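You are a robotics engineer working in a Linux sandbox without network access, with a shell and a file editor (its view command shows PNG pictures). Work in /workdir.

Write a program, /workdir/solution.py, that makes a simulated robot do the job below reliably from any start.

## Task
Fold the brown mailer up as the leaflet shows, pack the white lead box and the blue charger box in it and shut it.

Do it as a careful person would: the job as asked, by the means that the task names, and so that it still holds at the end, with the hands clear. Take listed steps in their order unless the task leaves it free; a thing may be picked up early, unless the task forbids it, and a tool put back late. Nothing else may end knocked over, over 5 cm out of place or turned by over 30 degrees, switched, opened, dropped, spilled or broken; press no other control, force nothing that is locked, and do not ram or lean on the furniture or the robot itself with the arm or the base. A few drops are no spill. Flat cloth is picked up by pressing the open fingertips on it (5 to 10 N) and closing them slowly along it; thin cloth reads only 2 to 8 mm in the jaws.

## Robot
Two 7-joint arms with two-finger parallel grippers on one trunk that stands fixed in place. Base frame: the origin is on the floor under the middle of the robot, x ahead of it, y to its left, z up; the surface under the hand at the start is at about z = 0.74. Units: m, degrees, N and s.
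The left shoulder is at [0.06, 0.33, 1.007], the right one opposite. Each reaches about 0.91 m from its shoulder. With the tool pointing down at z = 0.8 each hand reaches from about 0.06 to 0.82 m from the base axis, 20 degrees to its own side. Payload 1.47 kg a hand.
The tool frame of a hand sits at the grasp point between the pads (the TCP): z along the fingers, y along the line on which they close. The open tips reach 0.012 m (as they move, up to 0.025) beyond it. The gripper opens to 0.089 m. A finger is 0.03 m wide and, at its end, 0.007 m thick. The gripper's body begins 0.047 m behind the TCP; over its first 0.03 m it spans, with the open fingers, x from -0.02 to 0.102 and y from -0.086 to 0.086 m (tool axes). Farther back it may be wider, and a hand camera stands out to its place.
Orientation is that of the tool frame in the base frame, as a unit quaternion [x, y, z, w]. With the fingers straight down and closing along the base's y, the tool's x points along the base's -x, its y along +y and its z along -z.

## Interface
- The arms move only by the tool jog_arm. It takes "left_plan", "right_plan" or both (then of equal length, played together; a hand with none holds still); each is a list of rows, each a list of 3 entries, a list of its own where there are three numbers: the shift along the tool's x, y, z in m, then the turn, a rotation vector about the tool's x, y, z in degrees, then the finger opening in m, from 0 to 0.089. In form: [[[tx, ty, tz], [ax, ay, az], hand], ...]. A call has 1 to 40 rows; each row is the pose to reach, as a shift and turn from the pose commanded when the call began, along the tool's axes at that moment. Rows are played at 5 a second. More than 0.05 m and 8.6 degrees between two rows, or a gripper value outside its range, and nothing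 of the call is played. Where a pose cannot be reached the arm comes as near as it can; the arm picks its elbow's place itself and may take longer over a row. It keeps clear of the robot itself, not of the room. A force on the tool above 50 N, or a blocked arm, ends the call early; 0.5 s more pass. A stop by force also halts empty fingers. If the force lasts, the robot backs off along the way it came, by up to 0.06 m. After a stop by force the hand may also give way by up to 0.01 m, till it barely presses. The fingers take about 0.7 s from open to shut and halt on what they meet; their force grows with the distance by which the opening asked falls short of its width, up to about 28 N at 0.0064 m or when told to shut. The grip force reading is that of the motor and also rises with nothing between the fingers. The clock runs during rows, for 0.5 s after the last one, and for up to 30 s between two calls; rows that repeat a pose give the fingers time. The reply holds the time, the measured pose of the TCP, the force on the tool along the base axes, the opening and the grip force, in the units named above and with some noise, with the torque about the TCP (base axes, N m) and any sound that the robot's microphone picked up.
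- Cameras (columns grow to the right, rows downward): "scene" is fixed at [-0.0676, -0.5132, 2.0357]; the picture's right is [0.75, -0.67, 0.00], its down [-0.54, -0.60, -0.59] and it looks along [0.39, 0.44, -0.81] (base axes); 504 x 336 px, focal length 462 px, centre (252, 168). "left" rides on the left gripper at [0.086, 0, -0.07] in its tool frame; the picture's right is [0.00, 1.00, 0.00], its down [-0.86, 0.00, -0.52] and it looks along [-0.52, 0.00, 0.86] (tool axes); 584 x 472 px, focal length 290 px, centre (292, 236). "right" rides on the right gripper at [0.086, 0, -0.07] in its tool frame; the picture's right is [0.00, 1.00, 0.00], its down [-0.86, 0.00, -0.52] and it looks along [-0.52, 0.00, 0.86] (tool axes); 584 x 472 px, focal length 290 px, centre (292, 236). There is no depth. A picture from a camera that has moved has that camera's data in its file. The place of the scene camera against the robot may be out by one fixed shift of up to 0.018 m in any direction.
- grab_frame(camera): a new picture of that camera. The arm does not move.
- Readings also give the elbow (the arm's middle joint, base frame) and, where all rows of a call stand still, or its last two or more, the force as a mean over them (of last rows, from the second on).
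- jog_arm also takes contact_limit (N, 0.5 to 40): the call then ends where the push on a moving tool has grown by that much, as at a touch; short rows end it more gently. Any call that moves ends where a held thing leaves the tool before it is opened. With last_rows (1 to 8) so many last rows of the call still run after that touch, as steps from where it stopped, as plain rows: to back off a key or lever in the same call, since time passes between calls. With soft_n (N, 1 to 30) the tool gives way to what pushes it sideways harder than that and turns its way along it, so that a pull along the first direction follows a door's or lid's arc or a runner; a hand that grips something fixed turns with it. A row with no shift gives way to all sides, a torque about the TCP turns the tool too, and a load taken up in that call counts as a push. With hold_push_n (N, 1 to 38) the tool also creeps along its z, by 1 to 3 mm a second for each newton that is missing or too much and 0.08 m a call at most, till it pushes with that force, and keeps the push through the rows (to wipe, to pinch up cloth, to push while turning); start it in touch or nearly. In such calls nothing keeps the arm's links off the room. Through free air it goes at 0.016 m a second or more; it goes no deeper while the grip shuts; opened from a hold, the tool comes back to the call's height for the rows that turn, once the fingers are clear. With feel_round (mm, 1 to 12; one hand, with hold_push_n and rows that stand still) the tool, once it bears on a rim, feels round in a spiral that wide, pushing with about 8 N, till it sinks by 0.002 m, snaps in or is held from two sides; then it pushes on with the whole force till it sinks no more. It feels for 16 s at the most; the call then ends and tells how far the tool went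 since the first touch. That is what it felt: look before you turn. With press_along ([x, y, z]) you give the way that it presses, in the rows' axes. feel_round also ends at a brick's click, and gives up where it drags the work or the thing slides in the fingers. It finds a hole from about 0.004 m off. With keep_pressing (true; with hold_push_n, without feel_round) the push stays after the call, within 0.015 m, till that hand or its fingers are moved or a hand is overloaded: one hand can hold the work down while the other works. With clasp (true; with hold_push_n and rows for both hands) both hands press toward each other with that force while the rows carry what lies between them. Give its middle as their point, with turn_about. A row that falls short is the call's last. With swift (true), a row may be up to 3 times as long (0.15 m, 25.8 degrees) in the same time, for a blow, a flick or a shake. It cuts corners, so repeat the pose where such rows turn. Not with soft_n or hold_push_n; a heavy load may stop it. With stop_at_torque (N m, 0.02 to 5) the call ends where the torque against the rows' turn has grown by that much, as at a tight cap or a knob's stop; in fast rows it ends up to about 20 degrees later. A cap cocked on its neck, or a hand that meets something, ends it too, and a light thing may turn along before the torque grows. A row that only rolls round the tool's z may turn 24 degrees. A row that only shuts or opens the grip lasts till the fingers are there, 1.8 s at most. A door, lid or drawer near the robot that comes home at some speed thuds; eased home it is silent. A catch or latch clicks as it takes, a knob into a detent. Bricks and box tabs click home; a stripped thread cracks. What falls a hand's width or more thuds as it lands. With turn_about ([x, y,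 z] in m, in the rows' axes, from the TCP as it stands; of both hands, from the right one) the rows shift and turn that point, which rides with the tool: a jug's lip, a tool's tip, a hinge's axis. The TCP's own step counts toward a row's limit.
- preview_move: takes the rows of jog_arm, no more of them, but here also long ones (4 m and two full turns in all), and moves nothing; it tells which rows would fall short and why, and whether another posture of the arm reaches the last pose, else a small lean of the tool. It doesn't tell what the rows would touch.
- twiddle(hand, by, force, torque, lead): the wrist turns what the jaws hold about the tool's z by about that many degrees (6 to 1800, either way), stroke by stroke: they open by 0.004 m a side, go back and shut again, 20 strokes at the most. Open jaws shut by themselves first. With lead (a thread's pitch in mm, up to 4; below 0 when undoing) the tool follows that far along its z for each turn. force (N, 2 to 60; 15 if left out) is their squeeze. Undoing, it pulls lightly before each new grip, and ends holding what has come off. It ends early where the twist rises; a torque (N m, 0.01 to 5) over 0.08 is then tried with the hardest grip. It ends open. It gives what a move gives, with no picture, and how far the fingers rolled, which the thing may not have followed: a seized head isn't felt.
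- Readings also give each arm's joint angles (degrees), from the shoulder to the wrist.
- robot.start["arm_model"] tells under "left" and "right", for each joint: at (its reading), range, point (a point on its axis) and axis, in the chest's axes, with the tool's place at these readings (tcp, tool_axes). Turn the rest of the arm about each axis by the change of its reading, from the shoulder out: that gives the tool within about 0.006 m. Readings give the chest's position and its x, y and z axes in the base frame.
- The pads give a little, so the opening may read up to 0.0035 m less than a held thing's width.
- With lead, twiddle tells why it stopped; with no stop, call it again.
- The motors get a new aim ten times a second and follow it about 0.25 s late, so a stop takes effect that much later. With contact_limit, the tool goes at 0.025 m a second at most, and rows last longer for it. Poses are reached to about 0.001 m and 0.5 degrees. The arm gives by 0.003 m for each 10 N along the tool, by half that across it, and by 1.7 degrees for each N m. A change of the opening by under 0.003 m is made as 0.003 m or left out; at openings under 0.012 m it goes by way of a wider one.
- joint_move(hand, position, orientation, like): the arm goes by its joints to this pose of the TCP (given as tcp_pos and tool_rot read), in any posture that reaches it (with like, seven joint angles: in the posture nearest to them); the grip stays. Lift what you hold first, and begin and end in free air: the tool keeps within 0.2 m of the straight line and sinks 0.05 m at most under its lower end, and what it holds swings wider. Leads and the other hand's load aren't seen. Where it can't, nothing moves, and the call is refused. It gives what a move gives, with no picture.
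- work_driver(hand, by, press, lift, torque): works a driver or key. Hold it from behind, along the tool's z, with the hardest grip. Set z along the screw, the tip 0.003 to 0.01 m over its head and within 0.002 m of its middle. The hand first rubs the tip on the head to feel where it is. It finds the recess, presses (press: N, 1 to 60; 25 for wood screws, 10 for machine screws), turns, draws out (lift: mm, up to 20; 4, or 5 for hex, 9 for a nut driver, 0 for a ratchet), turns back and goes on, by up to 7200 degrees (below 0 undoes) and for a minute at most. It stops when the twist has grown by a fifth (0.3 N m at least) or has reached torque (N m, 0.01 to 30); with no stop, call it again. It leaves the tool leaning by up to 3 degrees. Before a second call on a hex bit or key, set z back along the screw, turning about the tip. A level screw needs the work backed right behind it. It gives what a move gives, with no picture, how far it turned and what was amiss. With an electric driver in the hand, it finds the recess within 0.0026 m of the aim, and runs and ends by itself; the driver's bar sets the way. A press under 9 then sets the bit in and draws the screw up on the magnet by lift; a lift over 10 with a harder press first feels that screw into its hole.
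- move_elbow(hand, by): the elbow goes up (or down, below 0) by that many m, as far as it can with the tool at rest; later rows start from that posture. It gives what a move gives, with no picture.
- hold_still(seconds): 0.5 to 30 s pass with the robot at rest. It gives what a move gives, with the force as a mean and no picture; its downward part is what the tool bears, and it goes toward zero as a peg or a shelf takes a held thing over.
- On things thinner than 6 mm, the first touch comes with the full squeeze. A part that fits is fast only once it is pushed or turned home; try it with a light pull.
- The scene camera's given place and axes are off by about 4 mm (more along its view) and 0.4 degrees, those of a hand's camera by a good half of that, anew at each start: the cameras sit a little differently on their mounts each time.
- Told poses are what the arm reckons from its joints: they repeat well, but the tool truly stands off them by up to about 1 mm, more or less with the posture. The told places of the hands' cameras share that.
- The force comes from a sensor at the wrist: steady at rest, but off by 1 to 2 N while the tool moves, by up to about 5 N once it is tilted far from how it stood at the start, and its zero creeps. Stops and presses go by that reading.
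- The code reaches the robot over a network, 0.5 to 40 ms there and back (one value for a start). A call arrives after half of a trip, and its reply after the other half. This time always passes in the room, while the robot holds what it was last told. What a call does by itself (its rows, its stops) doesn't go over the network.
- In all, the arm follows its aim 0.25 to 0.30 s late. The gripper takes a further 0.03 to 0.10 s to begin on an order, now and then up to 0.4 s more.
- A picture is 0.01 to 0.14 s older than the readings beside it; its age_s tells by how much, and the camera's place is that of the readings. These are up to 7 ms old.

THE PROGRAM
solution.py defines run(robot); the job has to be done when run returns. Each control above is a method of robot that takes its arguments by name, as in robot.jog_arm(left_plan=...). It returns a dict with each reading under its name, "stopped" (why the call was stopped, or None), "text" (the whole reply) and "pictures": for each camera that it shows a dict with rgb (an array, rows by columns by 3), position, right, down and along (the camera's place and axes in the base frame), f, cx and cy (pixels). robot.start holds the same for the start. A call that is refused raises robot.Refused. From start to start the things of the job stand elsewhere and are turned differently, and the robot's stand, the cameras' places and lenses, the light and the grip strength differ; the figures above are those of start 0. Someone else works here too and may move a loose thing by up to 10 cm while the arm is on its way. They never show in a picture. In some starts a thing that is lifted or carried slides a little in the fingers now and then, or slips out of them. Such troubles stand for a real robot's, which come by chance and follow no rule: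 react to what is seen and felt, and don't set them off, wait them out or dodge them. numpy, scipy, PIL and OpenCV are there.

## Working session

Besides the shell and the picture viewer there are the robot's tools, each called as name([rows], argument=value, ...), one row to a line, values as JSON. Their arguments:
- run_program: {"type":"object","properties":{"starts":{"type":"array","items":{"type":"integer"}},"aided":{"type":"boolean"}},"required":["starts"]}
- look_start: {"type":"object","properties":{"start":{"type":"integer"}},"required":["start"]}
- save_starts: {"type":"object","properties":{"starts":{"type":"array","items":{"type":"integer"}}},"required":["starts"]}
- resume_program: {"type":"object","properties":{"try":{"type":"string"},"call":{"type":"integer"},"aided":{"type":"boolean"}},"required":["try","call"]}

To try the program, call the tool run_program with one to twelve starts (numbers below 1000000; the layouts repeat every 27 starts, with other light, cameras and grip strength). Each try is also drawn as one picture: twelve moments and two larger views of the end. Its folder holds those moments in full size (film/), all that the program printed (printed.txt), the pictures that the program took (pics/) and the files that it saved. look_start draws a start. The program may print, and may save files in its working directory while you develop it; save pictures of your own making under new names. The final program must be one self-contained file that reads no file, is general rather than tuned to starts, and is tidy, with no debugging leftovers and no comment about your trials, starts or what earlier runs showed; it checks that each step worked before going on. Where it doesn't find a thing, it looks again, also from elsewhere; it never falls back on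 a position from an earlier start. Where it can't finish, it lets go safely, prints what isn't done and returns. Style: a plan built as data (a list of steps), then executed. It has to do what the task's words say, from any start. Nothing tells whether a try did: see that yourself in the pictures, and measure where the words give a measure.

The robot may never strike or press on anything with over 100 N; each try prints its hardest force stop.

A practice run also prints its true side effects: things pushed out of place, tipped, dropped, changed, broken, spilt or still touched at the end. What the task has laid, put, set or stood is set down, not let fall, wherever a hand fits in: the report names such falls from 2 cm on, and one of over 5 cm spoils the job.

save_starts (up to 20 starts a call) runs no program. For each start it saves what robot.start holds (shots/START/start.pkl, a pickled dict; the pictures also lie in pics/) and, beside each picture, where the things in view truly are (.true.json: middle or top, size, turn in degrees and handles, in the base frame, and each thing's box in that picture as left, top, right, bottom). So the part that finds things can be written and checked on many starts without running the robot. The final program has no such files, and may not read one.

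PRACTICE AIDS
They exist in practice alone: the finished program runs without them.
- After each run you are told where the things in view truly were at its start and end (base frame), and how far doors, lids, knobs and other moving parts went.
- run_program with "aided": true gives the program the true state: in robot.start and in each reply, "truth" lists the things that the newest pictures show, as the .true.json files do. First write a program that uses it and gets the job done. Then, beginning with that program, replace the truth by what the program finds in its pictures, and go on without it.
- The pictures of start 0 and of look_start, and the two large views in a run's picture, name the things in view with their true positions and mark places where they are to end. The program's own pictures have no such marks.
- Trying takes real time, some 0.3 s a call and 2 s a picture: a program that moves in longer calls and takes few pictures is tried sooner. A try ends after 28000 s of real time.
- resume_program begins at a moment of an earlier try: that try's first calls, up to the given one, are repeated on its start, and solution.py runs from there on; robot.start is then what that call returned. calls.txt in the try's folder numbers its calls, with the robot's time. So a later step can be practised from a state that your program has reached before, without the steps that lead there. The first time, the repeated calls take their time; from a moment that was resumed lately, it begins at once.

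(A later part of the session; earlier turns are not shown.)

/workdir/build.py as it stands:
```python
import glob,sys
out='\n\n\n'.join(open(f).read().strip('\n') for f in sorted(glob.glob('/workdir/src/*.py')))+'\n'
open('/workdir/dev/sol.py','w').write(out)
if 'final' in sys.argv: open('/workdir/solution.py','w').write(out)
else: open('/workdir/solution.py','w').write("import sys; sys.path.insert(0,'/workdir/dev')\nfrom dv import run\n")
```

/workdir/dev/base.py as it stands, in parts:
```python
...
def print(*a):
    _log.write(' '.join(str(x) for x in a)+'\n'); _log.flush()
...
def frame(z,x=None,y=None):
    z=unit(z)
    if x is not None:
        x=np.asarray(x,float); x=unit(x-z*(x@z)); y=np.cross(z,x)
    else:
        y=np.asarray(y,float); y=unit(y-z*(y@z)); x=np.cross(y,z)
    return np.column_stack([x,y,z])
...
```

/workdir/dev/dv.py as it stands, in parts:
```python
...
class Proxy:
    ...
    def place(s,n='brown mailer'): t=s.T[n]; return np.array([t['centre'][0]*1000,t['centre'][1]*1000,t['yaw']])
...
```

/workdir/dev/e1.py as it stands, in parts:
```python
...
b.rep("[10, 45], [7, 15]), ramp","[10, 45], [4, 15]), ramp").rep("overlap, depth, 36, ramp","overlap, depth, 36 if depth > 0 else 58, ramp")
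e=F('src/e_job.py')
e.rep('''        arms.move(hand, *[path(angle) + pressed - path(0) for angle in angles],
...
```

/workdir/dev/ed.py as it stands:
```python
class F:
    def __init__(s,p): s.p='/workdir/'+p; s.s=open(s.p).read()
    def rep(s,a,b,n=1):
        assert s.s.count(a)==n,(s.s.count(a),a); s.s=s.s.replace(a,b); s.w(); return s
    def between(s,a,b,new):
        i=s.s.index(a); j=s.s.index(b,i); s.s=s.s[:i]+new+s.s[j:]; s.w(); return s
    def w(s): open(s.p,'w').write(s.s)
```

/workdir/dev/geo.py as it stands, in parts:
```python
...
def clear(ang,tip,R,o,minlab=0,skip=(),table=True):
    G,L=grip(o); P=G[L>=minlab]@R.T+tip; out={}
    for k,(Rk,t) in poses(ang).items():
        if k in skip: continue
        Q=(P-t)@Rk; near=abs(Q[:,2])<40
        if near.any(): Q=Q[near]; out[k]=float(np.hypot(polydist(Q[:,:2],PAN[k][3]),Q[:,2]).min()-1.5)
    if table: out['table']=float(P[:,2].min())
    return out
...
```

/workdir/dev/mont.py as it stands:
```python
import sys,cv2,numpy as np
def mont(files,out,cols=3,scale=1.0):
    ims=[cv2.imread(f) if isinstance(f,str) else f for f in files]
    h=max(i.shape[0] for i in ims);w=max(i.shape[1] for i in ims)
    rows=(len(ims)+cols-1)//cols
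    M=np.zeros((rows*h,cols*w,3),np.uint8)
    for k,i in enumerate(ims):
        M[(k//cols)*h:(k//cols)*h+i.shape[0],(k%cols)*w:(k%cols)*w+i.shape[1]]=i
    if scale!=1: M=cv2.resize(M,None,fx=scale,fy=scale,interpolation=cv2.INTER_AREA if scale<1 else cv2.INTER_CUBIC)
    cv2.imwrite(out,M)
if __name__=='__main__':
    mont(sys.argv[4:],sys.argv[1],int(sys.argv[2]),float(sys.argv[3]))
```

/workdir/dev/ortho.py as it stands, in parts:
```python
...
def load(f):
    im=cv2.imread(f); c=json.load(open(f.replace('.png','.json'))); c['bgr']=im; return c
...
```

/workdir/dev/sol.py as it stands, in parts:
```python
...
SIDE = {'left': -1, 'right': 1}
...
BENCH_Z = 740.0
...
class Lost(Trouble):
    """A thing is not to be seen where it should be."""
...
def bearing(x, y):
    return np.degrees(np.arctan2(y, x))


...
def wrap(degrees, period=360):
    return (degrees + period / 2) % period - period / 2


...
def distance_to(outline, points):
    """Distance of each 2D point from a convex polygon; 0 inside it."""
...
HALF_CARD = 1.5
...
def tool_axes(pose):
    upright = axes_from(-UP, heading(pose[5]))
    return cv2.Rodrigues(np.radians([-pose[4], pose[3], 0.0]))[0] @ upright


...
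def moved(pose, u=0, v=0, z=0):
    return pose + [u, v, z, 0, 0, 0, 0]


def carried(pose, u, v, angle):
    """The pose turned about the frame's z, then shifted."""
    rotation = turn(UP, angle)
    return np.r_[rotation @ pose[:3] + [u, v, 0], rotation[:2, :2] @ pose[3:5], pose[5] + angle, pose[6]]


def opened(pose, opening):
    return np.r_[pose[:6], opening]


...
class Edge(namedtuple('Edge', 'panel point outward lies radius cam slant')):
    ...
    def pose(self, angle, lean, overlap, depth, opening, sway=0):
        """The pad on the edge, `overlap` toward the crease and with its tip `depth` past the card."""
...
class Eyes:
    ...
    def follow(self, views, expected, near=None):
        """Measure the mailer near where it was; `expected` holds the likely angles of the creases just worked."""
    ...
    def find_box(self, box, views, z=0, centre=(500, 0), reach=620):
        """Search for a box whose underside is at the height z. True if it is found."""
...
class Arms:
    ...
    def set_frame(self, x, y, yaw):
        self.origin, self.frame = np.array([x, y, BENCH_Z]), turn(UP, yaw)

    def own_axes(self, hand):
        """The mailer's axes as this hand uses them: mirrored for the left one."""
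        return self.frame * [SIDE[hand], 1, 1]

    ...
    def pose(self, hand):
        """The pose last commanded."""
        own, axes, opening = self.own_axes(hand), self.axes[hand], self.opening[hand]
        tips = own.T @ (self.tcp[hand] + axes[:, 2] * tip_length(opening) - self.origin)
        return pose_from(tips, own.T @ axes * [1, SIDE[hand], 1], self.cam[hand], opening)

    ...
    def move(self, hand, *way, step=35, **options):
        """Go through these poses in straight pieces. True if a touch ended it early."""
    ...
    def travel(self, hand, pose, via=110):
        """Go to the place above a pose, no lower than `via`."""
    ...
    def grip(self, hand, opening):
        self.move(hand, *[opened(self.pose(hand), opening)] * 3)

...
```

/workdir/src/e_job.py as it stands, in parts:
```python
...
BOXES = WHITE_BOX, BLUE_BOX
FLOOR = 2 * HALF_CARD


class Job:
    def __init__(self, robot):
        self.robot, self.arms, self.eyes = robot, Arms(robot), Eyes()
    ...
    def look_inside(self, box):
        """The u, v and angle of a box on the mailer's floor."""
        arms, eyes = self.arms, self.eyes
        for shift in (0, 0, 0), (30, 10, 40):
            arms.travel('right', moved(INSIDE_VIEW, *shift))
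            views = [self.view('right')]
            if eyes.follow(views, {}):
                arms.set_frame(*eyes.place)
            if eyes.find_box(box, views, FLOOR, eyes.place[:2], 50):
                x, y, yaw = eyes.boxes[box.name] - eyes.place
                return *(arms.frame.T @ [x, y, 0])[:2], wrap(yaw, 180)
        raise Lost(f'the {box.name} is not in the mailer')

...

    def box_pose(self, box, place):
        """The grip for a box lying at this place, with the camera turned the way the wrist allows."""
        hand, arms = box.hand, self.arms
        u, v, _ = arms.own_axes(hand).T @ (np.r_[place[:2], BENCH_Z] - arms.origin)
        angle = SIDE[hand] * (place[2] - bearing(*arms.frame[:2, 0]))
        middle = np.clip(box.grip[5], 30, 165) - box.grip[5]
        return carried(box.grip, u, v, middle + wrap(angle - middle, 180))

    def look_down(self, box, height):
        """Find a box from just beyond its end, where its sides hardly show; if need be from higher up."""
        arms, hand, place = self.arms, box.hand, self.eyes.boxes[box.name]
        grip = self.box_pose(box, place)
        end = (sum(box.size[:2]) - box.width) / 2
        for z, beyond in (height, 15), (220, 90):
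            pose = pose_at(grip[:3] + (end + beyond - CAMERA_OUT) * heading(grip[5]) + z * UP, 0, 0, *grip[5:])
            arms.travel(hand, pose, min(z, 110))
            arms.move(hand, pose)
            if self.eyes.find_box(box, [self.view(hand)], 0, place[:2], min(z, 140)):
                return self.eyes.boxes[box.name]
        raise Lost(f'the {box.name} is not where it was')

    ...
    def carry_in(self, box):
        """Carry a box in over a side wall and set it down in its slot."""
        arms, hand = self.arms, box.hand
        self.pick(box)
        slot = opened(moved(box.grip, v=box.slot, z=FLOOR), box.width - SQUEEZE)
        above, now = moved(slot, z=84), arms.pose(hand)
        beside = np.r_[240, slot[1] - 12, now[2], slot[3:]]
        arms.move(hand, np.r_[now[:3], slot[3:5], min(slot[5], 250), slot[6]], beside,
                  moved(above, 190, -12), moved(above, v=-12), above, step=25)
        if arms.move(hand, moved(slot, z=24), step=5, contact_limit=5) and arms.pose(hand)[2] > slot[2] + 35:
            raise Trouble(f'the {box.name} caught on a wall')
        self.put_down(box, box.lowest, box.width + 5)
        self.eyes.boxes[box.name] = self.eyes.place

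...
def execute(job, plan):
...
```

run_program(starts=[13,136,191,246], aided=true)

```text
start 13: the program ran to its end; ended at 1186 s after 513 calls; force stops 1, the hardest at 50 N; side effects: none; picture: runs/089_start13/film.png
truly, at the start (base frame, m): brown mailer middle [0.38, 0.121, 0.741], turned -82.0 degrees; white lead box middle [0.485, 0.462, 0.749], turned 62.0 degrees; brown mailer inside top [0.384, 0.121, 0.743], turned -82.0 degrees; blue charger box middle [0.511, -0.268, 0.751], turned -2.0 degrees; brown mailer left inner wall middle [0.352, 0.321, 0.741], turned to 0.0 degrees (shut 90.0, open 0.0); brown mailer left wall top middle [0.357, 0.286, 0.741], turned to 0.0 degrees (shut 90.0, open 0.0); brown mailer left back ear middle [0.452, 0.253, 0.741], turned to 0.0 degrees (shut 90.0, open 0.0); brown mailer left lid wing middle [0.545, 0.256, 0.741], turned to 0.0 degrees (shut 90.0, open 0.0); brown mailer left outer wall middle [0.362, 0.25, 0.741], turned to -0.0 degrees (shut 90.0, open 0.0); brown mailer right wall top middle [0.404, -0.044, 0.741], turned to 0.0 degrees (shut 90.0, open 0.0); brown mailer right outer wall middle [0.399, -0.009, 0.741], turned to -0.0 degrees (shut 90.0, open 0.0); brown mailer right inner wall middle [0.409, -0.079, 0.741], turned to 0.0 degrees (shut 90.0, open 0.0); brown mailer right front ear middle [0.308, -0.012, 0.741], turned to -0.0 degrees (shut 90.0, open 0.0); brown mailer left front ear middle [0.274, 0.228, 0.741], turned to -0.0 degrees (shut 90.0, open 0.0); brown mailer right back ear middle [0.487, 0.013, 0.741], turned to 0.0 degrees (shut 90.0, open 0.0); brown mailer back wall middle [0.471, 0.134, 0.741], turned to -0.0 degrees (shut 90.0, open 0.0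)
truly, at the end (base frame, m): brown mailer right wall top middle [0.413, -0.092, 0.807], turned to 87.0 degrees (shut 90.0, open 0.0); brown mailer left wall top middle [0.41, 0.098, 0.807], turned to 84.5 degrees (shut 90.0, open 0.0); brown mailer right outer wall middle [0.413, -0.095, 0.774], turned to 89.6 degrees (shut 90.0, open 0.0); brown mailer left outer wall middle [0.41, 0.102, 0.774], turned to 89.6 degrees (shut 90.0, open 0.0); brown mailer right lid wing middle [0.413, -0.084, 0.78], turned to 89.2 degrees (shut 90.0, open 0.0); brown mailer right inner wall middle [0.413, -0.088, 0.775], turned to 92.3 degrees (shut 90.0, open 0.0); brown mailer left inner wall middle [0.41, 0.094, 0.775], turned to 94.8 degrees (shut 90.0, open 0.0); brown mailer left lid wing middle [0.411, 0.09, 0.78], turned to 89.1 degrees (shut 90.0, open 0.0); brown mailer lid middle [0.412, 0.003, 0.804], turned to 91.1 degrees (shut 90.0, open 0.0); brown mailer back wall middle [0.47, 0.004, 0.774], turned to 91.1 degrees (shut 90.0, open 0.0); brown mailer tuck flap middle [0.355, 0.002, 0.773], turned to 88.5 degrees (shut 90.0, open 0.0); brown mailer front wall middle [0.352, 0.002, 0.774], turned to 89.3 degrees (shut 90.0, open 0.0)
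truly, parts that move: brown mailer left inner wall turns from 90 (shut) to 0 (open) degrees: 0 at the start, 0 to 120.9 on the way, 94.8 at the end; brown mailer left wall top turns from 90 (shut) to 0 (open) degrees: 0 at the start, -0.1 to 88.2 on the way, 84.5 at the end; brown mailer left back ear turns from 90 (shut) to 0 (open) degrees: 0 at the start, -2 to 146.7 on the way, 89.5 at the end; brown mailer left lid wing turns from 90 (shut) to 0 (open) degrees: 0 at the start, 0 to 151.8 on the way, 89.1 at the end; brown mailer left outer wall turns from 90 (shut) to 0 (open) degrees: -0 at the start, -2 to 100 on the way, 89.6 at the end; brown mailer right wall top turns from 90 (shut) to 0 (open) degrees: 0 at the start, -0.2 to 89.6 on the way, 87 at the end; brown mailer right outer wall turns from 90 (shut) to 0 (open) degrees: -0 at the start, -0 to 90.5 on the way, 89.6 at the end; brown mailer right inner wall turns from 90 (shut) to 0 (open) degrees: 0 at the start, 0 to 127.5 on the way, 92.3 at the end
Could not lay the blank square: a hand met something hard
The mailer is packed and shut.

start 136: the program ran to its end; ended at 1185 s after 510 calls; force stops 0; side effects: none; picture: runs/089_start136/film.png
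truly, at the start (base frame, m): brown mailer middle [0.419, -0.012, 0.741], turned -123.0 degrees; white lead box middle [0.473, 0.291, 0.749], turned 29.0 degrees; brown mailer inside top [0.423, -0.014, 0.743], turned -123.0 degrees; blue charger box middle [0.47, -0.399, 0.751], turned -48.0 degrees; brown mailer right lid wing middle [0.51, -0.205, 0.741], turned to 0.0 degrees (shut 90.0, open 0.0); brown mailer right back ear middle [0.428, -0.163, 0.741], turned to 0.0 degrees (shut 90.0, open 0.0); brown mailer left front ear middle [0.411, 0.139, 0.741], turned to -0.0 degrees (shut 90.0, open 0.0); brown mailer tuck flap middle [0.643, -0.159, 0.741], turned to -0.0 degrees (shut 90.0, open 0.0); brown mailer lid middle [0.571, -0.112, 0.741], turned to -0.0 degrees (shut 90.0, open 0.0); brown mailer left wall top middle [0.511, 0.127, 0.741], turned to 0.0 degrees (shut 90.0, open 0.0); brown mailer left outer wall middle [0.491, 0.097, 0.741], turned to -0.0 degrees (shut 90.0, open 0.0); brown mailer left inner wall middle [0.53, 0.157, 0.741], turned to 0.0 degrees (shut 90.0, open 0.0); brown mailer back wall middle [0.496, -0.063, 0.741], turned to -0.0 degrees (shut 90.0, open 0.0); brown mailer front wall middle [0.343, 0.038, 0.741], turned to 0.0 degrees (shut 90.0, open 0.0); brown mailer right outer wall middle [0.347, -0.121, 0.741], turned to -0.0 degrees (shut 90.0, open 0.0); brown mailer right wall top middle [0.327, -0.151, 0.741], turned to 0.0 degrees (shut 90.0, open 0.0)
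truly, at the end (base frame, m): brown mailer left wall top middle [0.425, 0.092, 0.807], turned to 83.2 degrees (shut 90.0, open 0.0); brown mailer right wall top middle [0.42, -0.098, 0.807], turned to 86.9 degrees (shut 90.0, open 0.0); brown mailer left outer wall middle [0.425, 0.095, 0.774], turned to 89.6 degrees (shut 90.0, open 0.0); brown mailer left inner wall middle [0.425, 0.088, 0.775], turned to 96.1 degrees (shut 90.0, open 0.0); brown mailer left lid wing middle [0.425, 0.084, 0.78], turned to 89.1 degrees (shut 90.0, open 0.0); brown mailer right outer wall middle [0.42, -0.102, 0.774], turned to 89.6 degrees (shut 90.0, open 0.0); brown mailer right lid wing middle [0.421, -0.09, 0.78], turned to 89.2 degrees (shut 90.0, open 0.0); brown mailer right inner wall middle [0.42, -0.094, 0.775], turned to 92.4 degrees (shut 90.0, open 0.0); brown mailer lid middle [0.423, -0.003, 0.804], turned to 91.1 degrees (shut 90.0, open 0.0); blue t-shirt middle [0.606, 0.503, 0.784], its own corners (two of the hem, then the upper outer ends) [[0.513, 0.495, 0.743], [0.617, 0.521, 0.742], [0.526, 0.378, 0.752], [0.538, 0.562, 0.741]], the middle of its top edge [0.716, 0.472, 0.744], 12% lying open; brown mailer tuck flap middle [0.366, -0.002, 0.773], turned to 88.5 degrees (shut 90.0, open 0.0); brown mailer back wall middle [0.481, -0.004, 0.774], turned to 91.1 degrees (shut 90.0, open 0.0); brown mailer front wall middle [0.363, -0.002, 0.774], turned to 89.3 degrees (shut 90.0, open 0.0)
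truly, parts that move: brown mailer right lid wing turns from 90 (shut) to 0 (open) degrees: 0 at the start, -0.3 to 154.2 on the way, 89.2 at the end; brown mailer right back ear turns from 90 (shut) to 0 (open) degrees: 0 at the start, -2.1 to 146.1 on the way, 89.5 at the end; brown mailer left front ear turns from 90 (shut) to 0 (open) degrees: -0 at the start, -0.7 to 149.1 on the way, 89.5 at the end; brown mailer tuck flap turns from 90 (shut) to 0 (open) degrees: -0 at the start, -0 to 94.4 on the way, 88.5 at the end; brown mailer lid turns from 90 (shut) to 0 (open) degrees: -0 at the start, -6.5 to 91.2 on the way, 91.1 at the end; brown mailer left wall top turns from 90 (shut) to 0 (open) degrees: 0 at the start, -0.2 to 87 on the way, 83.2 at the end; brown mailer left outer wall turns from 90 (shut) to 0 (open) degrees: -0 at the start, -2.3 to 97.6 on the way, 89.6 at the end; brown mailer left inner wall turns from 90 (shut) to 0 (open) degrees: 0 at the start, 0 to 134.9 on the way, 96.1 at the end
The mailer is packed and shut.

start 191: the program ran to its end; ended at 1219 s after 527 calls; force stops 0; side effects: none; picture: runs/089_start191/film.png
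truly, at the start (base frame, m): brown mailer middle [0.397, -0.091, 0.741], turned -68.0 degrees; white lead box middle [0.44, 0.238, 0.749], turned -51.0 degrees; brown mailer inside top [0.401, -0.089, 0.743], turned -68.0 degrees; blue charger box middle [0.408, -0.439, 0.751], turned -56.0 degrees; brown mailer right inner wall middle [0.471, -0.279, 0.741], turned to 0.0 degrees (shut 90.0, open 0.0); brown mailer right wall top middle [0.458, -0.246, 0.741], turned to 0.0 degrees (shut 90.0, open 0.0); brown mailer right outer wall middle [0.445, -0.213, 0.741], turned to -0.0 degrees (shut 90.0, open 0.0); brown mailer right front ear middle [0.358, -0.237, 0.741], turned to -0.0 degrees (shut 90.0, open 0.0); brown mailer right back ear middle [0.525, -0.17, 0.741], turned to 0.0 degrees (shut 90.0, open 0.0); brown mailer left outer wall middle [0.349, 0.031, 0.741], turned to -0.0 degrees (shut 90.0, open 0.0); brown mailer left back ear middle [0.436, 0.055, 0.741], turned to 0.0 degrees (shut 90.0, open 0.0); brown mailer left wall top middle [0.336, 0.064, 0.741], turned to 0.0 degrees (shut 90.0, open 0.0); brown mailer left inner wall middle [0.323, 0.097, 0.741], turned to 0.0 degrees (shut 90.0, open 0.0); brown mailer right lid wing middle [0.607, -0.127, 0.741], turned to 0.0 degrees (shut 90.0, open 0.0); brown mailer left front ear middle [0.268, -0.011, 0.741], turned to -0.0 degrees (shut 90.0, open 0.0); brown mailer back wall middle [0.482, -0.057, 0.741], turned to -0.0 degrees (shut 90.0, open 0.0)
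truly, at the end (base frame, m): brown mailer right wall top middle [0.389, -0.097, 0.807], turned to 87.6 degrees (shut 90.0, open 0.0); brown mailer left wall top middle [0.379, 0.093, 0.807], turned to 87.0 degrees (shut 90.0, open 0.0); brown mailer right outer wall middle [0.389, -0.1, 0.774], turned to 89.6 degrees (shut 90.0, open 0.0); brown mailer right inner wall middle [0.389, -0.093, 0.775], turned to 91.8 degrees (shut 90.0, open 0.0); brown mailer right lid wing middle [0.389, -0.089, 0.78], turned to 89.6 degrees (shut 90.0, open 0.0); brown mailer left outer wall middle [0.379, 0.096, 0.774], turned to 89.6 degrees (shut 90.0, open 0.0); brown mailer left lid wing middle [0.38, 0.085, 0.78], turned to 89.1 degrees (shut 90.0, open 0.0); brown mailer left inner wall middle [0.379, 0.089, 0.775], turned to 92.3 degrees (shut 90.0, open 0.0); brown mailer lid middle [0.384, -0.002, 0.804], turned to 91.1 degrees (shut 90.0, open 0.0); blue t-shirt middle [0.556, 0.503, 0.784], its own corners (two of the hem, then the upper outer ends) [[0.463, 0.495, 0.743], [0.567, 0.521, 0.742], [0.476, 0.378, 0.752], [0.488, 0.562, 0.741]], the middle of its top edge [0.666, 0.472, 0.744], 12% lying open; brown mailer tuck flap middle [0.327, -0.005, 0.773], turned to 88.5 degrees (shut 90.0, open 0.0); brown mailer front wall middle [0.324, -0.005, 0.774], turned to 89.3 degrees (shut 90.0, open 0.0); brown mailer back wall middle [0.442, 0.001, 0.774], turned to 91.1 degrees (shut 90.0, open 0.0)
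truly, parts that move: brown mailer right inner wall turns from 90 (shut) to 0 (open) degrees: 0 at the start, 0 to 123.1 on the way, 91.8 at the end; brown mailer right wall top turns from 90 (shut) to 0 (open) degrees: 0 at the start, -0.6 to 90 on the way, 87.6 at the end; brown mailer right outer wall turns from 90 (shut) to 0 (open) degrees: -0 at the start, -0 to 90.4 on the way, 89.6 at the end; brown mailer right front ear turns from 90 (shut) to 0 (open) degrees: -0 at the start, -1 to 150.9 on the way, 89.5 at the end; brown mailer right back ear turns from 90 (shut) to 0 (open) degrees: 0 at the start, -2.3 to 145.3 on the way, 89.5 at the end; brown mailer left outer wall turns from 90 (shut) to 0 (open) degrees: -0 at the start, -2.1 to 99.2 on the way, 89.6 at the end; brown mailer left back ear turns from 90 (shut) to 0 (open) degrees: 0 at the start, -2.2 to 147.9 on the way, 89.5 at the end; brown mailer left wall top turns from 90 (shut) to 0 (open) degrees: 0 at the start, -0.5 to 91 on the way, 87 at the end
The mailer is packed and shut.

start 246: the program ran to its end; ended at 1196 s after 529 calls; force stops 0; side effects: none; picture: runs/089_start246/film.png
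truly, at the start (base frame, m): brown mailer middle [0.512, 0.141, 0.741], turned -94.0 degrees; white lead box middle [0.621, 0.362, 0.749], turned -108.0 degrees; brown mailer inside top [0.516, 0.14, 0.743], turned -94.0 degrees; blue charger box middle [0.564, -0.291, 0.751], turned 115.0 degrees; brown mailer left front ear middle [0.43, 0.268, 0.741], turned to -0.0 degrees (shut 90.0, open 0.0); brown mailer left wall top middle [0.523, 0.307, 0.741], turned to 0.0 degrees (shut 90.0, open 0.0); brown mailer left outer wall middle [0.521, 0.271, 0.741], turned to -0.0 degrees (shut 90.0, open 0.0); brown mailer left inner wall middle [0.525, 0.342, 0.741], turned to 0.0 degrees (shut 90.0, open 0.0); brown mailer left back ear middle [0.61, 0.256, 0.741], turned to 0.0 degrees (shut 90.0, open 0.0); brown mailer front wall middle [0.421, 0.147, 0.741], turned to 0.0 degrees (shut 90.0, open 0.0); brown mailer right inner wall middle [0.499, -0.061, 0.741], turned to 0.0 degrees (shut 90.0, open 0.0); brown mailer right wall top middle [0.501, -0.026, 0.741], turned to 0.0 degrees (shut 90.0, open 0.0); brown mailer right outer wall middle [0.503, 0.01, 0.741], turned to -0.0 degrees (shut 90.0, open 0.0); brown mailer right front ear middle [0.414, 0.026, 0.741], turned to -0.0 degrees (shut 90.0, open 0.0); brown mailer back wall middle [0.603, 0.135, 0.741], turned to -0.0 degrees (shut 90.0, open 0.0); brown mailer right back ear middle [0.594, 0.014, 0.741], turned to 0.0 degrees (shut 90.0, open 0.0)
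truly, at the end (base frame, m): brown mailer left wall top middle [0.434, 0.093, 0.807], turned to 85.2 degrees (shut 90.0, open 0.0); brown mailer right wall top middle [0.437, -0.098, 0.807], turned to 86.4 degrees (shut 90.0, open 0.0); brown mailer left outer wall middle [0.434, 0.096, 0.774], turned to 89.6 degrees (shut 90.0, open 0.0); brown mailer right outer wall middle [0.437, -0.101, 0.774], turned to 89.6 degrees (shut 90.0, open 0.0); brown mailer left inner wall middle [0.434, 0.089, 0.775], turned to 94.2 degrees (shut 90.0, open 0.0); brown mailer left lid wing middle [0.435, 0.084, 0.78], turned to 90.2 degrees (shut 90.0, open 0.0); brown mailer right inner wall middle [0.437, -0.094, 0.775], turned to 93.0 degrees (shut 90.0, open 0.0); brown mailer right lid wing middle [0.438, -0.09, 0.78], turned to 89.4 degrees (shut 90.0, open 0.0); brown mailer lid middle [0.436, -0.003, 0.804], turned to 91.1 degrees (shut 90.0, open 0.0); brown mailer back wall middle [0.494, -0.002, 0.774], turned to 91.1 degrees (shut 90.0, open 0.0); brown mailer tuck flap middle [0.379, -0.003, 0.773], turned to 88.5 degrees (shut 90.0, open 0.0); brown mailer front wall middle [0.376, -0.004, 0.774], turned to 89.3 degrees (shut 90.0, open 0.0)
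truly, parts that move: brown mailer left front ear turns from 90 (shut) to 0 (open) degrees: -0 at the start, -2.8 to 150.1 on the way, 89.5 at the end; brown mailer left wall top turns from 90 (shut) to 0 (open) degrees: 0 at the start, -0.2 to 89.7 on the way, 85.2 at the end; brown mailer left outer wall turns from 90 (shut) to 0 (open) degrees: -0 at the start, -1.7 to 97.8 on the way, 89.6 at the end; brown mailer left inner wall turns from 90 (shut) to 0 (open) degrees: 0 at the start, 0 to 129.2 on the way, 94.2 at the end; brown mailer left back ear turns from 90 (shut) to 0 (open) degrees: 0 at the start, -2.2 to 147.5 on the way, 89.5 at the end; brown mailer front wall turns from 90 (shut) to 0 (open) degrees: 0 at the start, 0 to 135.9 on the way, 89.3 at the end; brown mailer right inner wall turns from 90 (shut) to 0 (open) degrees: 0 at the start, 0 to 133.9 on the way, 93 at the end; brown mailer right wall top turns from 90 (shut) to 0 (open) degrees: 0 at the start, 0 to 89.1 on the way, 86.4 at the end
The mailer is packed and shut.
```

```bash
cd /workdir; dev/G 089_start13 3 4 190 | head -30; for r in runs/089* runs/087_start{11,12,81}; do echo $r $(grep -o 'whit\[[^]]*\]' $r/log.txt | tail -1) $(grep -o 'blue\[[^]]*\]' $r/log.txt | tail -1) $(grep -o 'AT\[[^]]*\]' $r/log.txt | tail -1) $(grep -o 'heard[^]]*' $r/log.txt | tr '\n' ' '); done; ls *.png dev/*.png /tmp/*leaf* 2>/dev/null
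```

```text
== step 3 lay the blank square from call 42
43 t76 l[110.6 -0.4 59.6] F[-0 0 -0] o0/14N 
44 t77 l[110.5 0.5 11.6] F[-0 -1 -0] o0/16N 
47 t85 r[109.6 -1.3 59.3] F[-0 0 0] o0/16N 
48 t86 r[110.4 -0.4 12.1] F[-0 0 0] o0/17N 
49 t88 l[109.4 -0.4 3.6] F[ 2 -3 8] o0/15N r[109.7 0.4 2.9] F[ 2 -2 7] o0/14N j[35, 11, 137] 
50 t90 l[191.1 -47.3 3.7] F[-0 -1 1] o0/14N r[ 22.5 -24.1 3.3] F[-0 0 0] o0/16N j[34, 10, 136] AT[386 109 -82 0] STOP [' 9 (left hand): the force on the tool passed its limit at 50 N (the re
## 3 lay the blank square @42 t90 [386 109 -82] 
## !! Could not lay the blank square: a hand met something hard
51 t92 l[190.9 -46.9 3.9] F[0 0 0] o14 
52 t93 l[191 -46.6 110.3] F[0 0 0] o14 
54 t96 r[ 22.5 -24.3 3.3] F[-1 1 2] o14 
55 t97 r[ 23 -24.3 109.2] F[ 0 -0 0] o14 
== step 3 lay the blank square from call 56
57 t101 l[110.3 0.1 59 ] F[-0 0 -0] o0/16N 
58 t102 l[110.5 -0.7 11.9] F[0 0 0] o0/16N 
59 t105 r[110.3 1 59.6] F[0 0 0] o0/15N 
60 t106 r[109.5 -0.1 12.3] F[-0 -0 0] o0/15N 
61 t108 l[109.5 0.6 3.2] F[ 1 -3 8] o0/14N r[110.5 -0 3 ] F[ 2 -2 7] o0/14N j[33, 13, 139] 
62 t114 l[110.1 0 3.7] F[ 4 -2 10] o0/14N r[106.5 1 3 ] F[-4 -1 8] o0/14N j[25, 9, 132] AT[415 29 -85 0] 
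63 t115 l[109.1 0.3 46.4] F[1 0 0] o0/16N r[114.9 -1.3 44.5] F[ 0 -0 0] o0/15N j[23, 10, 129] 
65 t119 r[189.5 -49.4 244.9] F[ 0 0 -0] o0/15N 
 >7 follow True sh0.89 err[-0.2 -1.1 0.3] 
68 t122 l[109.6 0.3 59.3] F[ 0 0 -0] o0/17N 
69 t123 l[110.5 0 12.3] F[0 0 0] o0/16N 
70 t126 r[110.2 0.3 60.5] F[-0 -0 -0] o0/14N 
71 t127 r[109.7 0.3 12.2] F[-0 0 -0] o0/15N 
72 t129 l[109.3 0.1 3.5] F[ 2 -4 10] o0/14N r[110 0 2.8] F[ 2 -2 7] o0/14N j[23, 11, 126] 
73 t132 l[110.4 -0.3 3.7] F[ 4 -3 10] o0/14N r[105.3 2.2 2.8] F[-4 -2 11] o0/14N j[22, 9, 127] AT[423 7 -87 0] 
74 t134 l[109.1 0.4 46.4] F[0 0 0] o0/16N r[114.4 -1.6 43.5] F[-0 -0 -0] o0/15N j[21, 10, 125] 
runs/089_start13 whit[385. 1. 91. 13. 0.] blue[440. 2. 91. 14. 0.] AT[411. 2. -89. 0.] heard: click, click' heard: click, click'
runs/089_start136 whit[397. -2. 88. 13. 0.] blue[451. -5. 88. 14. 0.] AT[423. -4. -92. 0.] heard: click, click' heard: click, click'
runs/089_start191 whit[358. -4. -87. 13. 0.] blue[412. 0. 93. 14. 0.] AT[384. -2. -87. 0.] heard: click, click' heard: click, click'
runs/089_start246 whit[411. -3. -89. 13. 0.] blue[464. -4. -89. 14. 0.] AT[436. -3. -89. 0.] heard: click, click' heard: click, click'
runs/087_start11 whit[393. 1. 92. 13. 0.] blue[446. 4. -88. 14. 0.] AT[419. 3. -88. 0.] heard: click, click' heard: click, click'
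runs/087_start12 whit[397. 1. 91. 13. 0.] blue[451. 3. -89. 14. 0.] AT[423. 2. -89. 0.] heard: click, click' heard: click, click'
runs/087_start81 whit[410. 4. 90. 13. 0.] blue[465. 3. -90. 14. 0.] AT[436. 4. -90. 0.] heard: click, click' heard: click, click'
dev/m.png
```

```bash
cd /workdir && ls runs | head -4; ls runs/001*/pics runs/002*/pics | grep png | tr '\n' ' '; python3 - <<'E'
import cv2,glob,sys
sys.path.insert(0,'/workdir/dev')
from mont import mont
fs=sorted(glob.glob('/workdir/runs/001*/pics/*.png'))[3:15]
mont([cv2.resize(cv2.imread(f),(584,472)) for f in fs],'/tmp/m.png',4,.5); print(fs)
E
```

```text
002_start0
003_start0
004_start0
005_start0ls: cannot access 'runs/001*/pics': No such file or directory
ls: cannot access 'runs/002*/pics': No such file or directory
Traceback (most recent call last):
  File "<stdin>", line 5, in <module>
  File "/workdir/dev/mont.py", line 4, in mont
    h=max(i.shape[0] for i in ims);w=max(i.shape[1] for i in ims)
ValueError: max() iterable argument is empty
```

View /tmp/m.png

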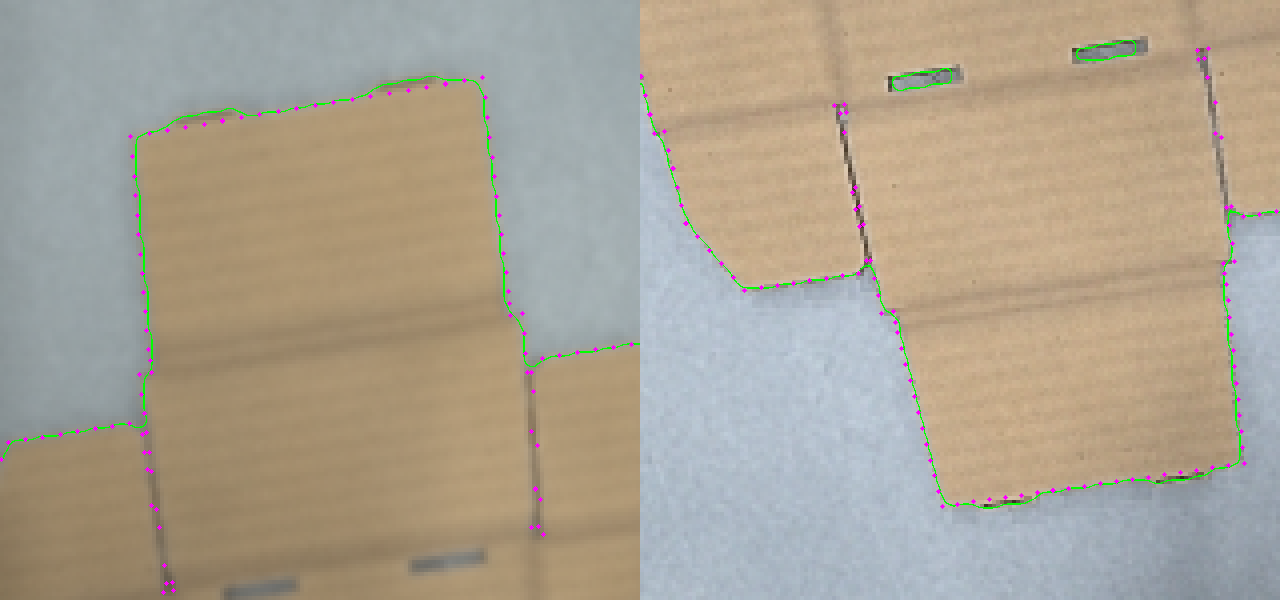

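```bash
cd /workdir && ls runs/089_start246/film | head -3; find . -iname '*leaf*' | head; python3 - <<'E'
import cv2,glob,sys,numpy as np
sys.path.insert(0,'/workdir/dev')
ims=[]
for r in ('089_start246','089_start191'):
    im=cv2.imread(sorted(glob.glob(f'/workdir/runs/{r}/film/*.png'))[0]); print(im.shape)
    h,w=im.shape[:2]; ims.append(cv2.resize(im[:int(h*.68),int(w*.52):int(w*.95)],(700,740),interpolation=cv2.INTER_CUBIC))
cv2.imwrite('/tmp/m.png',np.hstack(ims))
E
```

```text
00_0s.png
01_54s.png
02_90s.png
(400, 640, 3)
(400, 640, 3)
```

View /tmp/m.png

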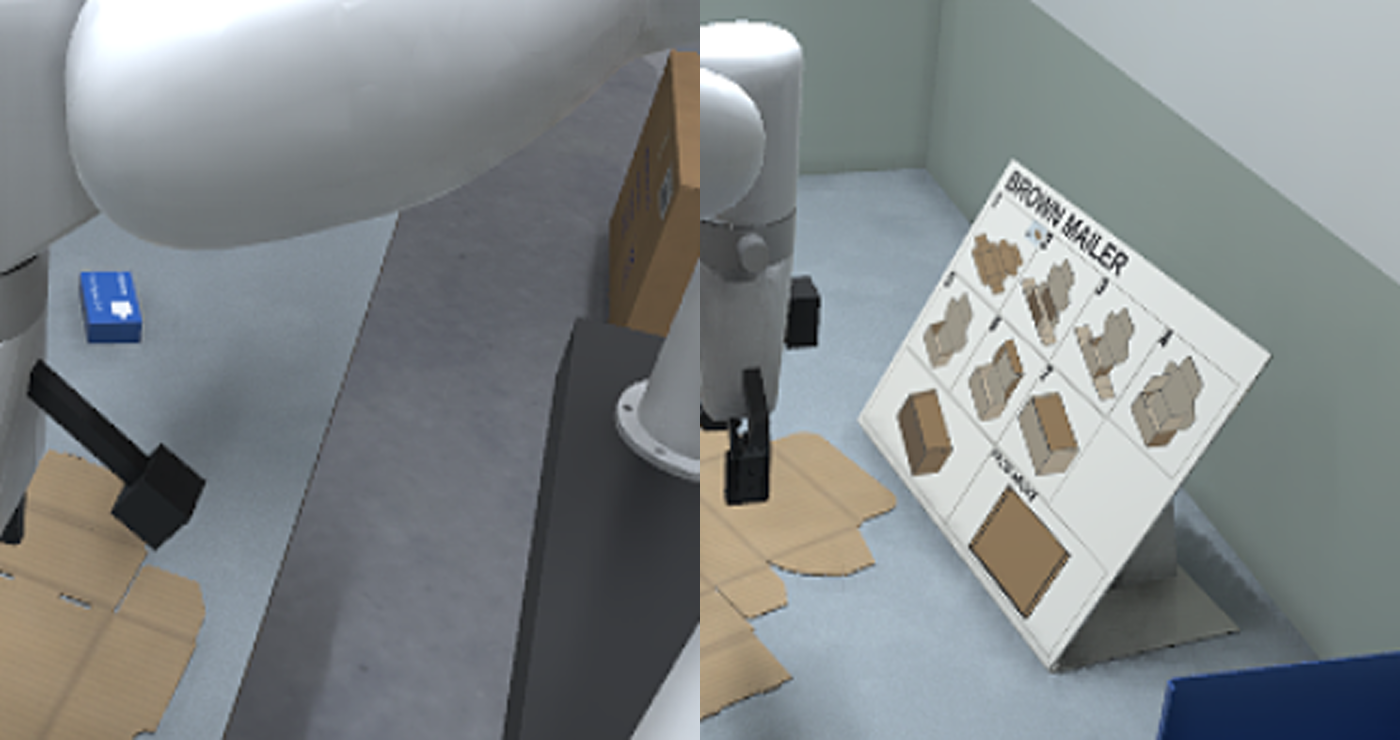

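```bash
cd /workdir && grep '^== step 15' runs/089_start13/log.txt && cat > dev/cfg.py <<'E'
RESUME='/workdir/runs/089_start13/st15.pkl'; FROM=15; UNTIL=18; TRIES=4; DUMP=True; PRINT=False; TOL=2.9
def go(job,P,log):
    import sol, numpy as np
    real=sol.Job.pick; seen={}
    def pick(self,box):
        real(self,box)
        k=seen[box.name]=seen.get(box.name,0)+1
        if k==1:
            arms,hand=self.arms,box.hand
            slot=sol.opened(sol.moved(box.grip,v=box.slot,z=3),box.width-3.5); now=arms.pose(hand)
            arms.move(hand,np.r_[now[:3],slot[3:5],min(slot[5],250),slot[6]],np.r_[240,slot[1]-12,now[2],slot[3:]],sol.moved(slot,180,-12,84),step=25)
            arms.loaded=False; arms.grip(hand,box.width+6); arms.grip(hand,box.width-3.5); arms.loaded=True
            raise sol.Lost('test slip')
    sol.Job.pick=pick
    sol.execute(job,sol.PLAN[15:18])
E
```

```text
== step 15 pack the white lead box from call 368
```

resume_program(try="089_start13", call=368, aided=true)

```text
start 13: the program ran to its end; ended at 1124 s after 157 calls; force stops 1, the hardest at 50 N; side effects: none; picture: runs/090_start13/film.png
truly, at the start (base frame, m): brown mailer middle [0.38, 0.121, 0.741], turned -82.0 degrees; white lead box middle [0.485, 0.462, 0.749], turned 62.0 degrees; brown mailer inside top [0.384, 0.121, 0.743], turned -82.0 degrees; blue charger box middle [0.511, -0.268, 0.751], turned -2.0 degrees; brown mailer left inner wall middle [0.352, 0.321, 0.741], turned to 0.0 degrees (shut 90.0, open 0.0); brown mailer left wall top middle [0.357, 0.286, 0.741], turned to 0.0 degrees (shut 90.0, open 0.0); brown mailer left back ear middle [0.452, 0.253, 0.741], turned to 0.0 degrees (shut 90.0, open 0.0); brown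 mailer left lid wing middle [0.545, 0.256, 0.741], turned to 0.0 degrees (shut 90.0, open 0.0); brown mailer left outer wall middle [0.362, 0.25, 0.741], turned to -0.0 degrees (shut 90.0, open 0.0); brown mailer right wall top middle [0.404, -0.044, 0.741], turned to 0.0 degrees (shut 90.0, open 0.0); brown mailer right outer wall middle [0.399, -0.009, 0.741], turned to -0.0 degrees (shut 90.0, open 0.0); brown mailer right inner wall middle [0.409, -0.079, 0.741], turned to 0.0 degrees (shut 90.0, open 0.0); brown mailer right front ear middle [0.308, -0.012, 0.741], turned to -0.0 degrees (shut 90.0, open 0.0); brown mailer left front ear middle [0.274, 0.228, 0.741], turned to -0.0 degrees (shut 90.0, open 0.0); brown mailer right back ear middle [0.487, 0.013, 0.741], turned to 0.0 degrees (shut 90.0, open 0.0); brown mailer back wall middle [0.471, 0.134, 0.741], turned to -0.0 degrees (shut 90.0, open 0.0)
truly, at the end (base frame, m): brown mailer middle [0.291, 0.081, 0.741], turned -145.0 degrees; white lead box middle [0.273, 0.091, 0.752], turned 41.0 degrees; brown mailer inside top [0.294, 0.078, 0.743], turned -145.0 degrees; blue charger box middle [0.441, 0.003, 0.751], turned -89.0 degrees; brown mailer left lid wing middle [0.413, 0.101, 0.864], turned to -0.0 degrees (shut 90.0, open 0.0); brown mailer left wall top middle [0.369, 0.136, 0.807], turned to 85.4 degrees (shut 90.0, open 0.0); brown mailer left outer wall middle [0.372, 0.138, 0.774], turned to 89.6 degrees (shut 90.0, open 0.0); brown mailer tuck flap middle [0.319, 0.042, 0.95], turned to -0.1 degrees (shut 90.0, open 0.0); brown mailer front wall middle [0.257, 0.129, 0.774], turned to 89.5 degrees (shut 90.0, open 0.0); brown mailer lid middle [0.323, 0.037, 0.864], turned to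 3.0 degrees (shut 90.0, open 0.0); brown mailer back wall middle [0.325, 0.033, 0.774], turned to 91.0 degrees (shut 90.0, open 0.0); brown mailer right lid wing middle [0.232, -0.027, 0.864], turned to 1.3 degrees (shut 90.0, open 0.0); brown mailer right wall top middle [0.214, 0.026, 0.807], turned to 88.2 degrees (shut 90.0, open 0.0); brown mailer right front ear middle [0.195, 0.053, 0.773], turned to 89.5 degrees (shut 90.0, open 0.0); brown mailer right inner wall middle [0.217, 0.028, 0.775], turned to 91.2 degrees (shut 90.0, open 0.0); brown mailer right outer wall middle [0.211, 0.024, 0.774], turned to 89.6 degrees (shut 90.0, open 0.0)
truly, parts that move: brown mailer left inner wall turns from 90 (shut) to 0 (open) degrees: 0 at the start, 0 to 120.9 on the way, 93.9 at the end; brown mailer left wall top turns from 90 (shut) to 0 (open) degrees: 0 at the start, -0.1 to 88.2 on the way, 85.4 at the end; brown mailer left back ear turns from 90 (shut) to 0 (open) degrees: 0 at the start, -2 to 146.7 on the way, 89.5 at the end; brown mailer left lid wing turns from 90 (shut) to 0 (open) degrees: 0 at the start, 0 to 0 on the way, -0 at the end; brown mailer left outer wall turns from 90 (shut) to 0 (open) degrees: -0 at the start, -2 to 100 on the way, 89.6 at the end; brown mailer right wall top turns from 90 (shut) to 0 (open) degrees: 0 at the start, -0.2 to 89.6 on the way, 88.2 at the end; brown mailer right outer wall turns from 90 (shut) to 0 (open) degrees: -0 at the start, -0 to 90.5 on the way, 89.6 at the end; brown mailer right inner wall turns from 90 (shut) to 0 (open) degrees: 0 at the start, 0 to 127.5 on the way, 91.2 at the end
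Could not pack the white lead box: test slip
Could not pack the blue charger box: test slip
The mailer is packed and shut.
```

```bash
cd /workdir && dev/H 130 | grep '>\|##\|whit\[\|blue\[\|STOP\|REF\|AT\[' | head -70
```

```text
 >1 follow True sh0.96 err[2.2 1.3 0.1] 
 >2 find_box True white sc83 [484.8 462 62 ] err[-0.2 0 0 ]
 >3 find_box True white sc57 [485.1 462.6 62 ] err[0.1 0.6 0 ]
388 t892 l[457.9 79.4 9.2] F[-0 1 -0] o44/6N whit[485 462 62 11 0] 
389 t894 l[458 79.3 24.3] F[-0 0 -1] o44/6N whit[484 462 62 26 0] 
390 t898 l[180.3 -30.2 97.2] F[-0 0 -1] o44/6N whit[381 182 91 99 0] 
391 t899 l[179.8 -29.7 96.4] F[-0 0 -0] o50 whit[381 182 91 9 0] ['heard: thud']
## 15 pack the white lead box @368 t900 [412 2 -89] 
## !! Could not pack the white lead box: test slip
 >4 find True sh0.98 err[0.9 0.5 0.1] 
 >5 find_box True white sc93 [381 181.3 91 ] err[-0 -0.7 0 ]
 >6 find_box True blue sc45 [ 474.8 -338.7 180 ] err[-0.2 1.3 0 ]
 >7 follow True sh0.99 err[ 1.8 -0.3 0.3] 
 >8 find_box True white sc85 [380.9 182 91 ] err[-0.1 0 0 ]
 >9 find_box True white sc79 [380.9 182 91 ] err[-0.1 0 0 ]
431 t963 l[180.4 -28.6 8.9] F[-0 1 0] o44/6N whit[381 182 91 11 0] 
432 t964 l[180.7 -28.8 24.9] F[ 0 1 -0] o44/6N whit[381 182 91 27 0] 
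433 t968 l[ -0.5 -18.5 94.7] F[ 0 1 -0] o44/6N whit[395 1 91 96 1] 
434 t971 l[ 0 -17.8 36.4] F[-0 0 -0] o44/6N whit[396 1 91 38 0] 
435 t973 l[ -0.2 -17.7 24.8] F[-0 1 -0] o44/6N whit[396 1 91 27 0] 
436 t974 l[ -0 -17.7 24.4] F[-0 1 -0] o49 whit[396 1 91 12 0] 
 >10 follow True sh0.98 err[0.5 0.1 0.1] 
 >11 find_box True white sc57 [395.2 1.4 91 ] err[-0.8 0.4 0 ]
## 15 pack the white lead box @397 t990 [412 2 -89] 
 >12 follow True sh0.97 err[ 0.3 -0 0 ] 
 >13 find_box True white sc58 [395 1.2 91 ] err[-1 0.2 0 ]
450 t1001 r[-0 15.3 13.9] F[0 0 1] o0/14N whit[386 1 91 12 0] 
 >14 follow True sh0.98 err[0.2 0.1 0 ] 
 >15 find_box True white sc60 [385.1 0.8 91 ] err[-0.9 -0.2 0 ]
## 16 make room behind it @444 t1005 [412 2 -89] 
 >16 follow True sh0.92 err[ 0.5 -0.2 0.1] 
 >17 find_box True blue sc104 [ 474.1 -338.7 0 ] err[-0.9 1.3 0 ]
 >18 find_box True blue sc102 [ 474.1 -339.4 0 ] err[-0.9 0.6 0 ]
469 t1025 r[334.8 55 10.1] F[ 0 -0 0] o80/6N blue[ 474 -340 0 15 0] 
470 t1026 r[335 54.8 24.6] F[ 0 -0 0] o80/5N blue[ 474 -340 0 29 0] 
471 t1031 r[180.7 8.6 96.9] F[0 0 0] o80/6N blue[ 433 -178 91 102 0] 
472 t1033 r[180 9.2 96.2] F[0 0 1] o86 blue[ 432 -177 90 11 0] 
## 17 pack the blue charger box @454 t1034 [412 2 -89] 
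## !! Could not pack the blue charger box: test slip
 >19 find True sh0.96 err[0.8 0.6 0 ] 
 >20 find_box True blue sc49 [ 432.2 -178.4 90 ] err[ 0.2 -1.4 0 ]
 >21 follow True sh1.00 err[ 1.1 0.7 -0.2] 
 >22 find_box True blue sc85 [ 432.3 -176.8 90 ] err[0.3 0.2 0 ]
 >23 find_box True blue sc84 [ 433 -176.8 90 ] err[1 0.2 0 ]
512 t1096 r[180.3 25.8 33.6] F[ 1 -0 1] o89 AT[421 -1 -83 0] whit[394 -5 97 12 0] 
514 t1098 r[180 25.6 9.8] F[ 0 -0 0] o80/6N blue[ 433 -177 90 13 0] whit[396 -5 98 12 0] 
515 t1099 r[180.1 25.8 25.8] F[ 0 -0 0] o80/6N blue[ 433 -177 90 29 0] 
516 t1108 r[-0.5 19.4 95.8] F[1 0 0] o80/5N lid=7 AT[ 301 67 -146 2] blue[441 4 -89 99 0] whit[282 78 40 14 2] 
517 t1111 r[-0.2 19.5 37.2] F[0 0 0] o80/6N lid=4 AT[ 293 78 -145 0] blue[441 4 -89 40 1] whit[274 89 41 12 0] 
518 t1114 r[ 0.3 19.8 8 ] F[0 0 1] o80/6N AT[ 292 80 -145 0] blue[442 3 -89 11 0] STOP 
519 t1116 r[-0.5 19.7 7.3] F[ 0 -0 1] o85 whit[273 91 41 12 0] 
 >24 follow False sh0.10 err[122.1 -78.3 55.8] 
 >25 find_box True blue sc57 [438.5 2.6 91 ] err[-2.5 -0.4 0 ]
## 17 pack the blue charger box @478 t1120 [ 291 81 -145] lid=3
## !! The mailer is packed and shut.
```

```bash
cd /workdir && cat > /tmp/e.py <<'E'
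import sys; sys.path.insert(0,'/workdir/dev')
from ed import F
f=F('src/e_job.py')
f.rep("""            if eyes.follow(views, {}):
                arms.set_frame(*eyes.place)
            if eyes.find_box(box, views, FLOOR, eyes.place[:2], 50):
""","""            if eyes.follow(views, {}) and eyes.find_box(box, views, FLOOR, eyes.place[:2], 50):
                arms.set_frame(*eyes.place)
""")
f.rep("FLOOR = 2 * HALF_CARD\n","""FLOOR = 2 * HALF_CARD
# The open mailer with its wings, from above; and a hand's camera and knuckles as balls, from the middle of the tips.
FOOTPRINT = [(-100, -60), (100, -60), (143, 62), (-143, 62)]
BULGES = np.array([(86, 0, -90, 42), (0, 66, -72, 22), (0, -66, -72, 22)])
""")
f.between("    def box_pose(self","    def look_down(",'''    def lack_of_room(self, pose):
        """By how much a hand in this pose comes too near to the mailer, once its walls stand."""
        gaps = distance_to(FOOTPRINT, pose[:3] + BULGES[:, :3] @ tool_axes(pose).T) - BULGES[:, 3]
        return max(0, 20 - gaps.min()) if self.eyes.locked else 0

    def box_pose(self, box, place):
        """The grip for a box lying at this place, with the camera turned the way that wrist and mailer allow."""
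        hand, arms = box.hand, self.arms
        u, v, _ = arms.own_axes(hand).T @ (np.r_[place[:2], BENCH_Z] - arms.origin)
        cam = box.grip[5] + SIDE[hand] * (place[2] - bearing(*arms.frame[:2, 0]))
        poses = [carried(box.grip, u, v, cam - box.grip[5]) for cam in np.arange(30 + wrap(cam - 30, 180), 280, 180)]
        return min(poses, key=lambda pose: self.lack_of_room(pose) + abs(pose[5] - np.clip(box.grip[5], 30, 165)) / 30)

''')
f.rep("""            arms.travel(hand, pose, min(z, 110))
""","""            while self.lack_of_room(pose):
                pose = moved(pose, u=5)
            arms.travel(hand, pose, min(z, 110))
""")
f.rep("""        above, now = moved(slot, z=84), arms.pose(hand)
        beside = np.r_[240, slot[1] - 12, now[2], slot[3:]]
        arms.move(hand, np.r_[now[:3], slot[3:5], min(slot[5], 250), slot[6]], beside,
""","""        above, clear = moved(slot, z=84), moved(arms.pose(hand), u=max(0, 325 - arms.pose(hand)[0]))
        beside = np.r_[240, slot[1] - 12, clear[2], slot[3:]]
        arms.move(hand, clear, np.r_[clear[:3], slot[3:5], min(slot[5], 250), slot[6]], beside,
""")
E
python3 /tmp/e.py && python3 build.py && python3 - <<'E'
import pickle,glob
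f=sorted(glob.glob('/workdir/shots/*/start.pkl'))[0]
d=pickle.load(open(f,'rb'))
m=d['arm_model']['right']
print([j['range'] for j in (m['joints'] if 'joints' in m else [])] or m.keys())
E
grep '^47[01] \|^51[456] ' runs/090_start13/log.txt | cut -c1-110
```

```text
dict_keys(['at', 'range', 'point', 'axis', 'slides', 'tcp', 'tool_axes'])
470 t1026   r[335.   54.8  24.6] F[ 0. -0.  0.] o80/5N j[12, -5, -58] blue[ 474. -340.    0.   29.    0.]  
471 t1031   r[180.7   8.6  96.9] F[0. 0. 0.] o80/6N j[18, 6, -142] blue[ 433. -178.   91.  102.    0.]  
514 t1098   r[180.   25.6   9.8] F[ 0. -0.  0.] o80/6N j[11, 8, 16] blue[ 433. -177.   90.   13.    0.] whit[3
515 t1099   r[180.1  25.8  25.8] F[ 0. -0.  0.] o80/6N j[11, 9, 16] blue[ 433. -177.   90.   29.    0.]  
516 t1108   r[-0.5 19.4 95.8] F[1. 0. 0.] o80/5N j[17, 28, -109] lid=7 AT[ 301.   67. -146.    2.] blue[441.  
```

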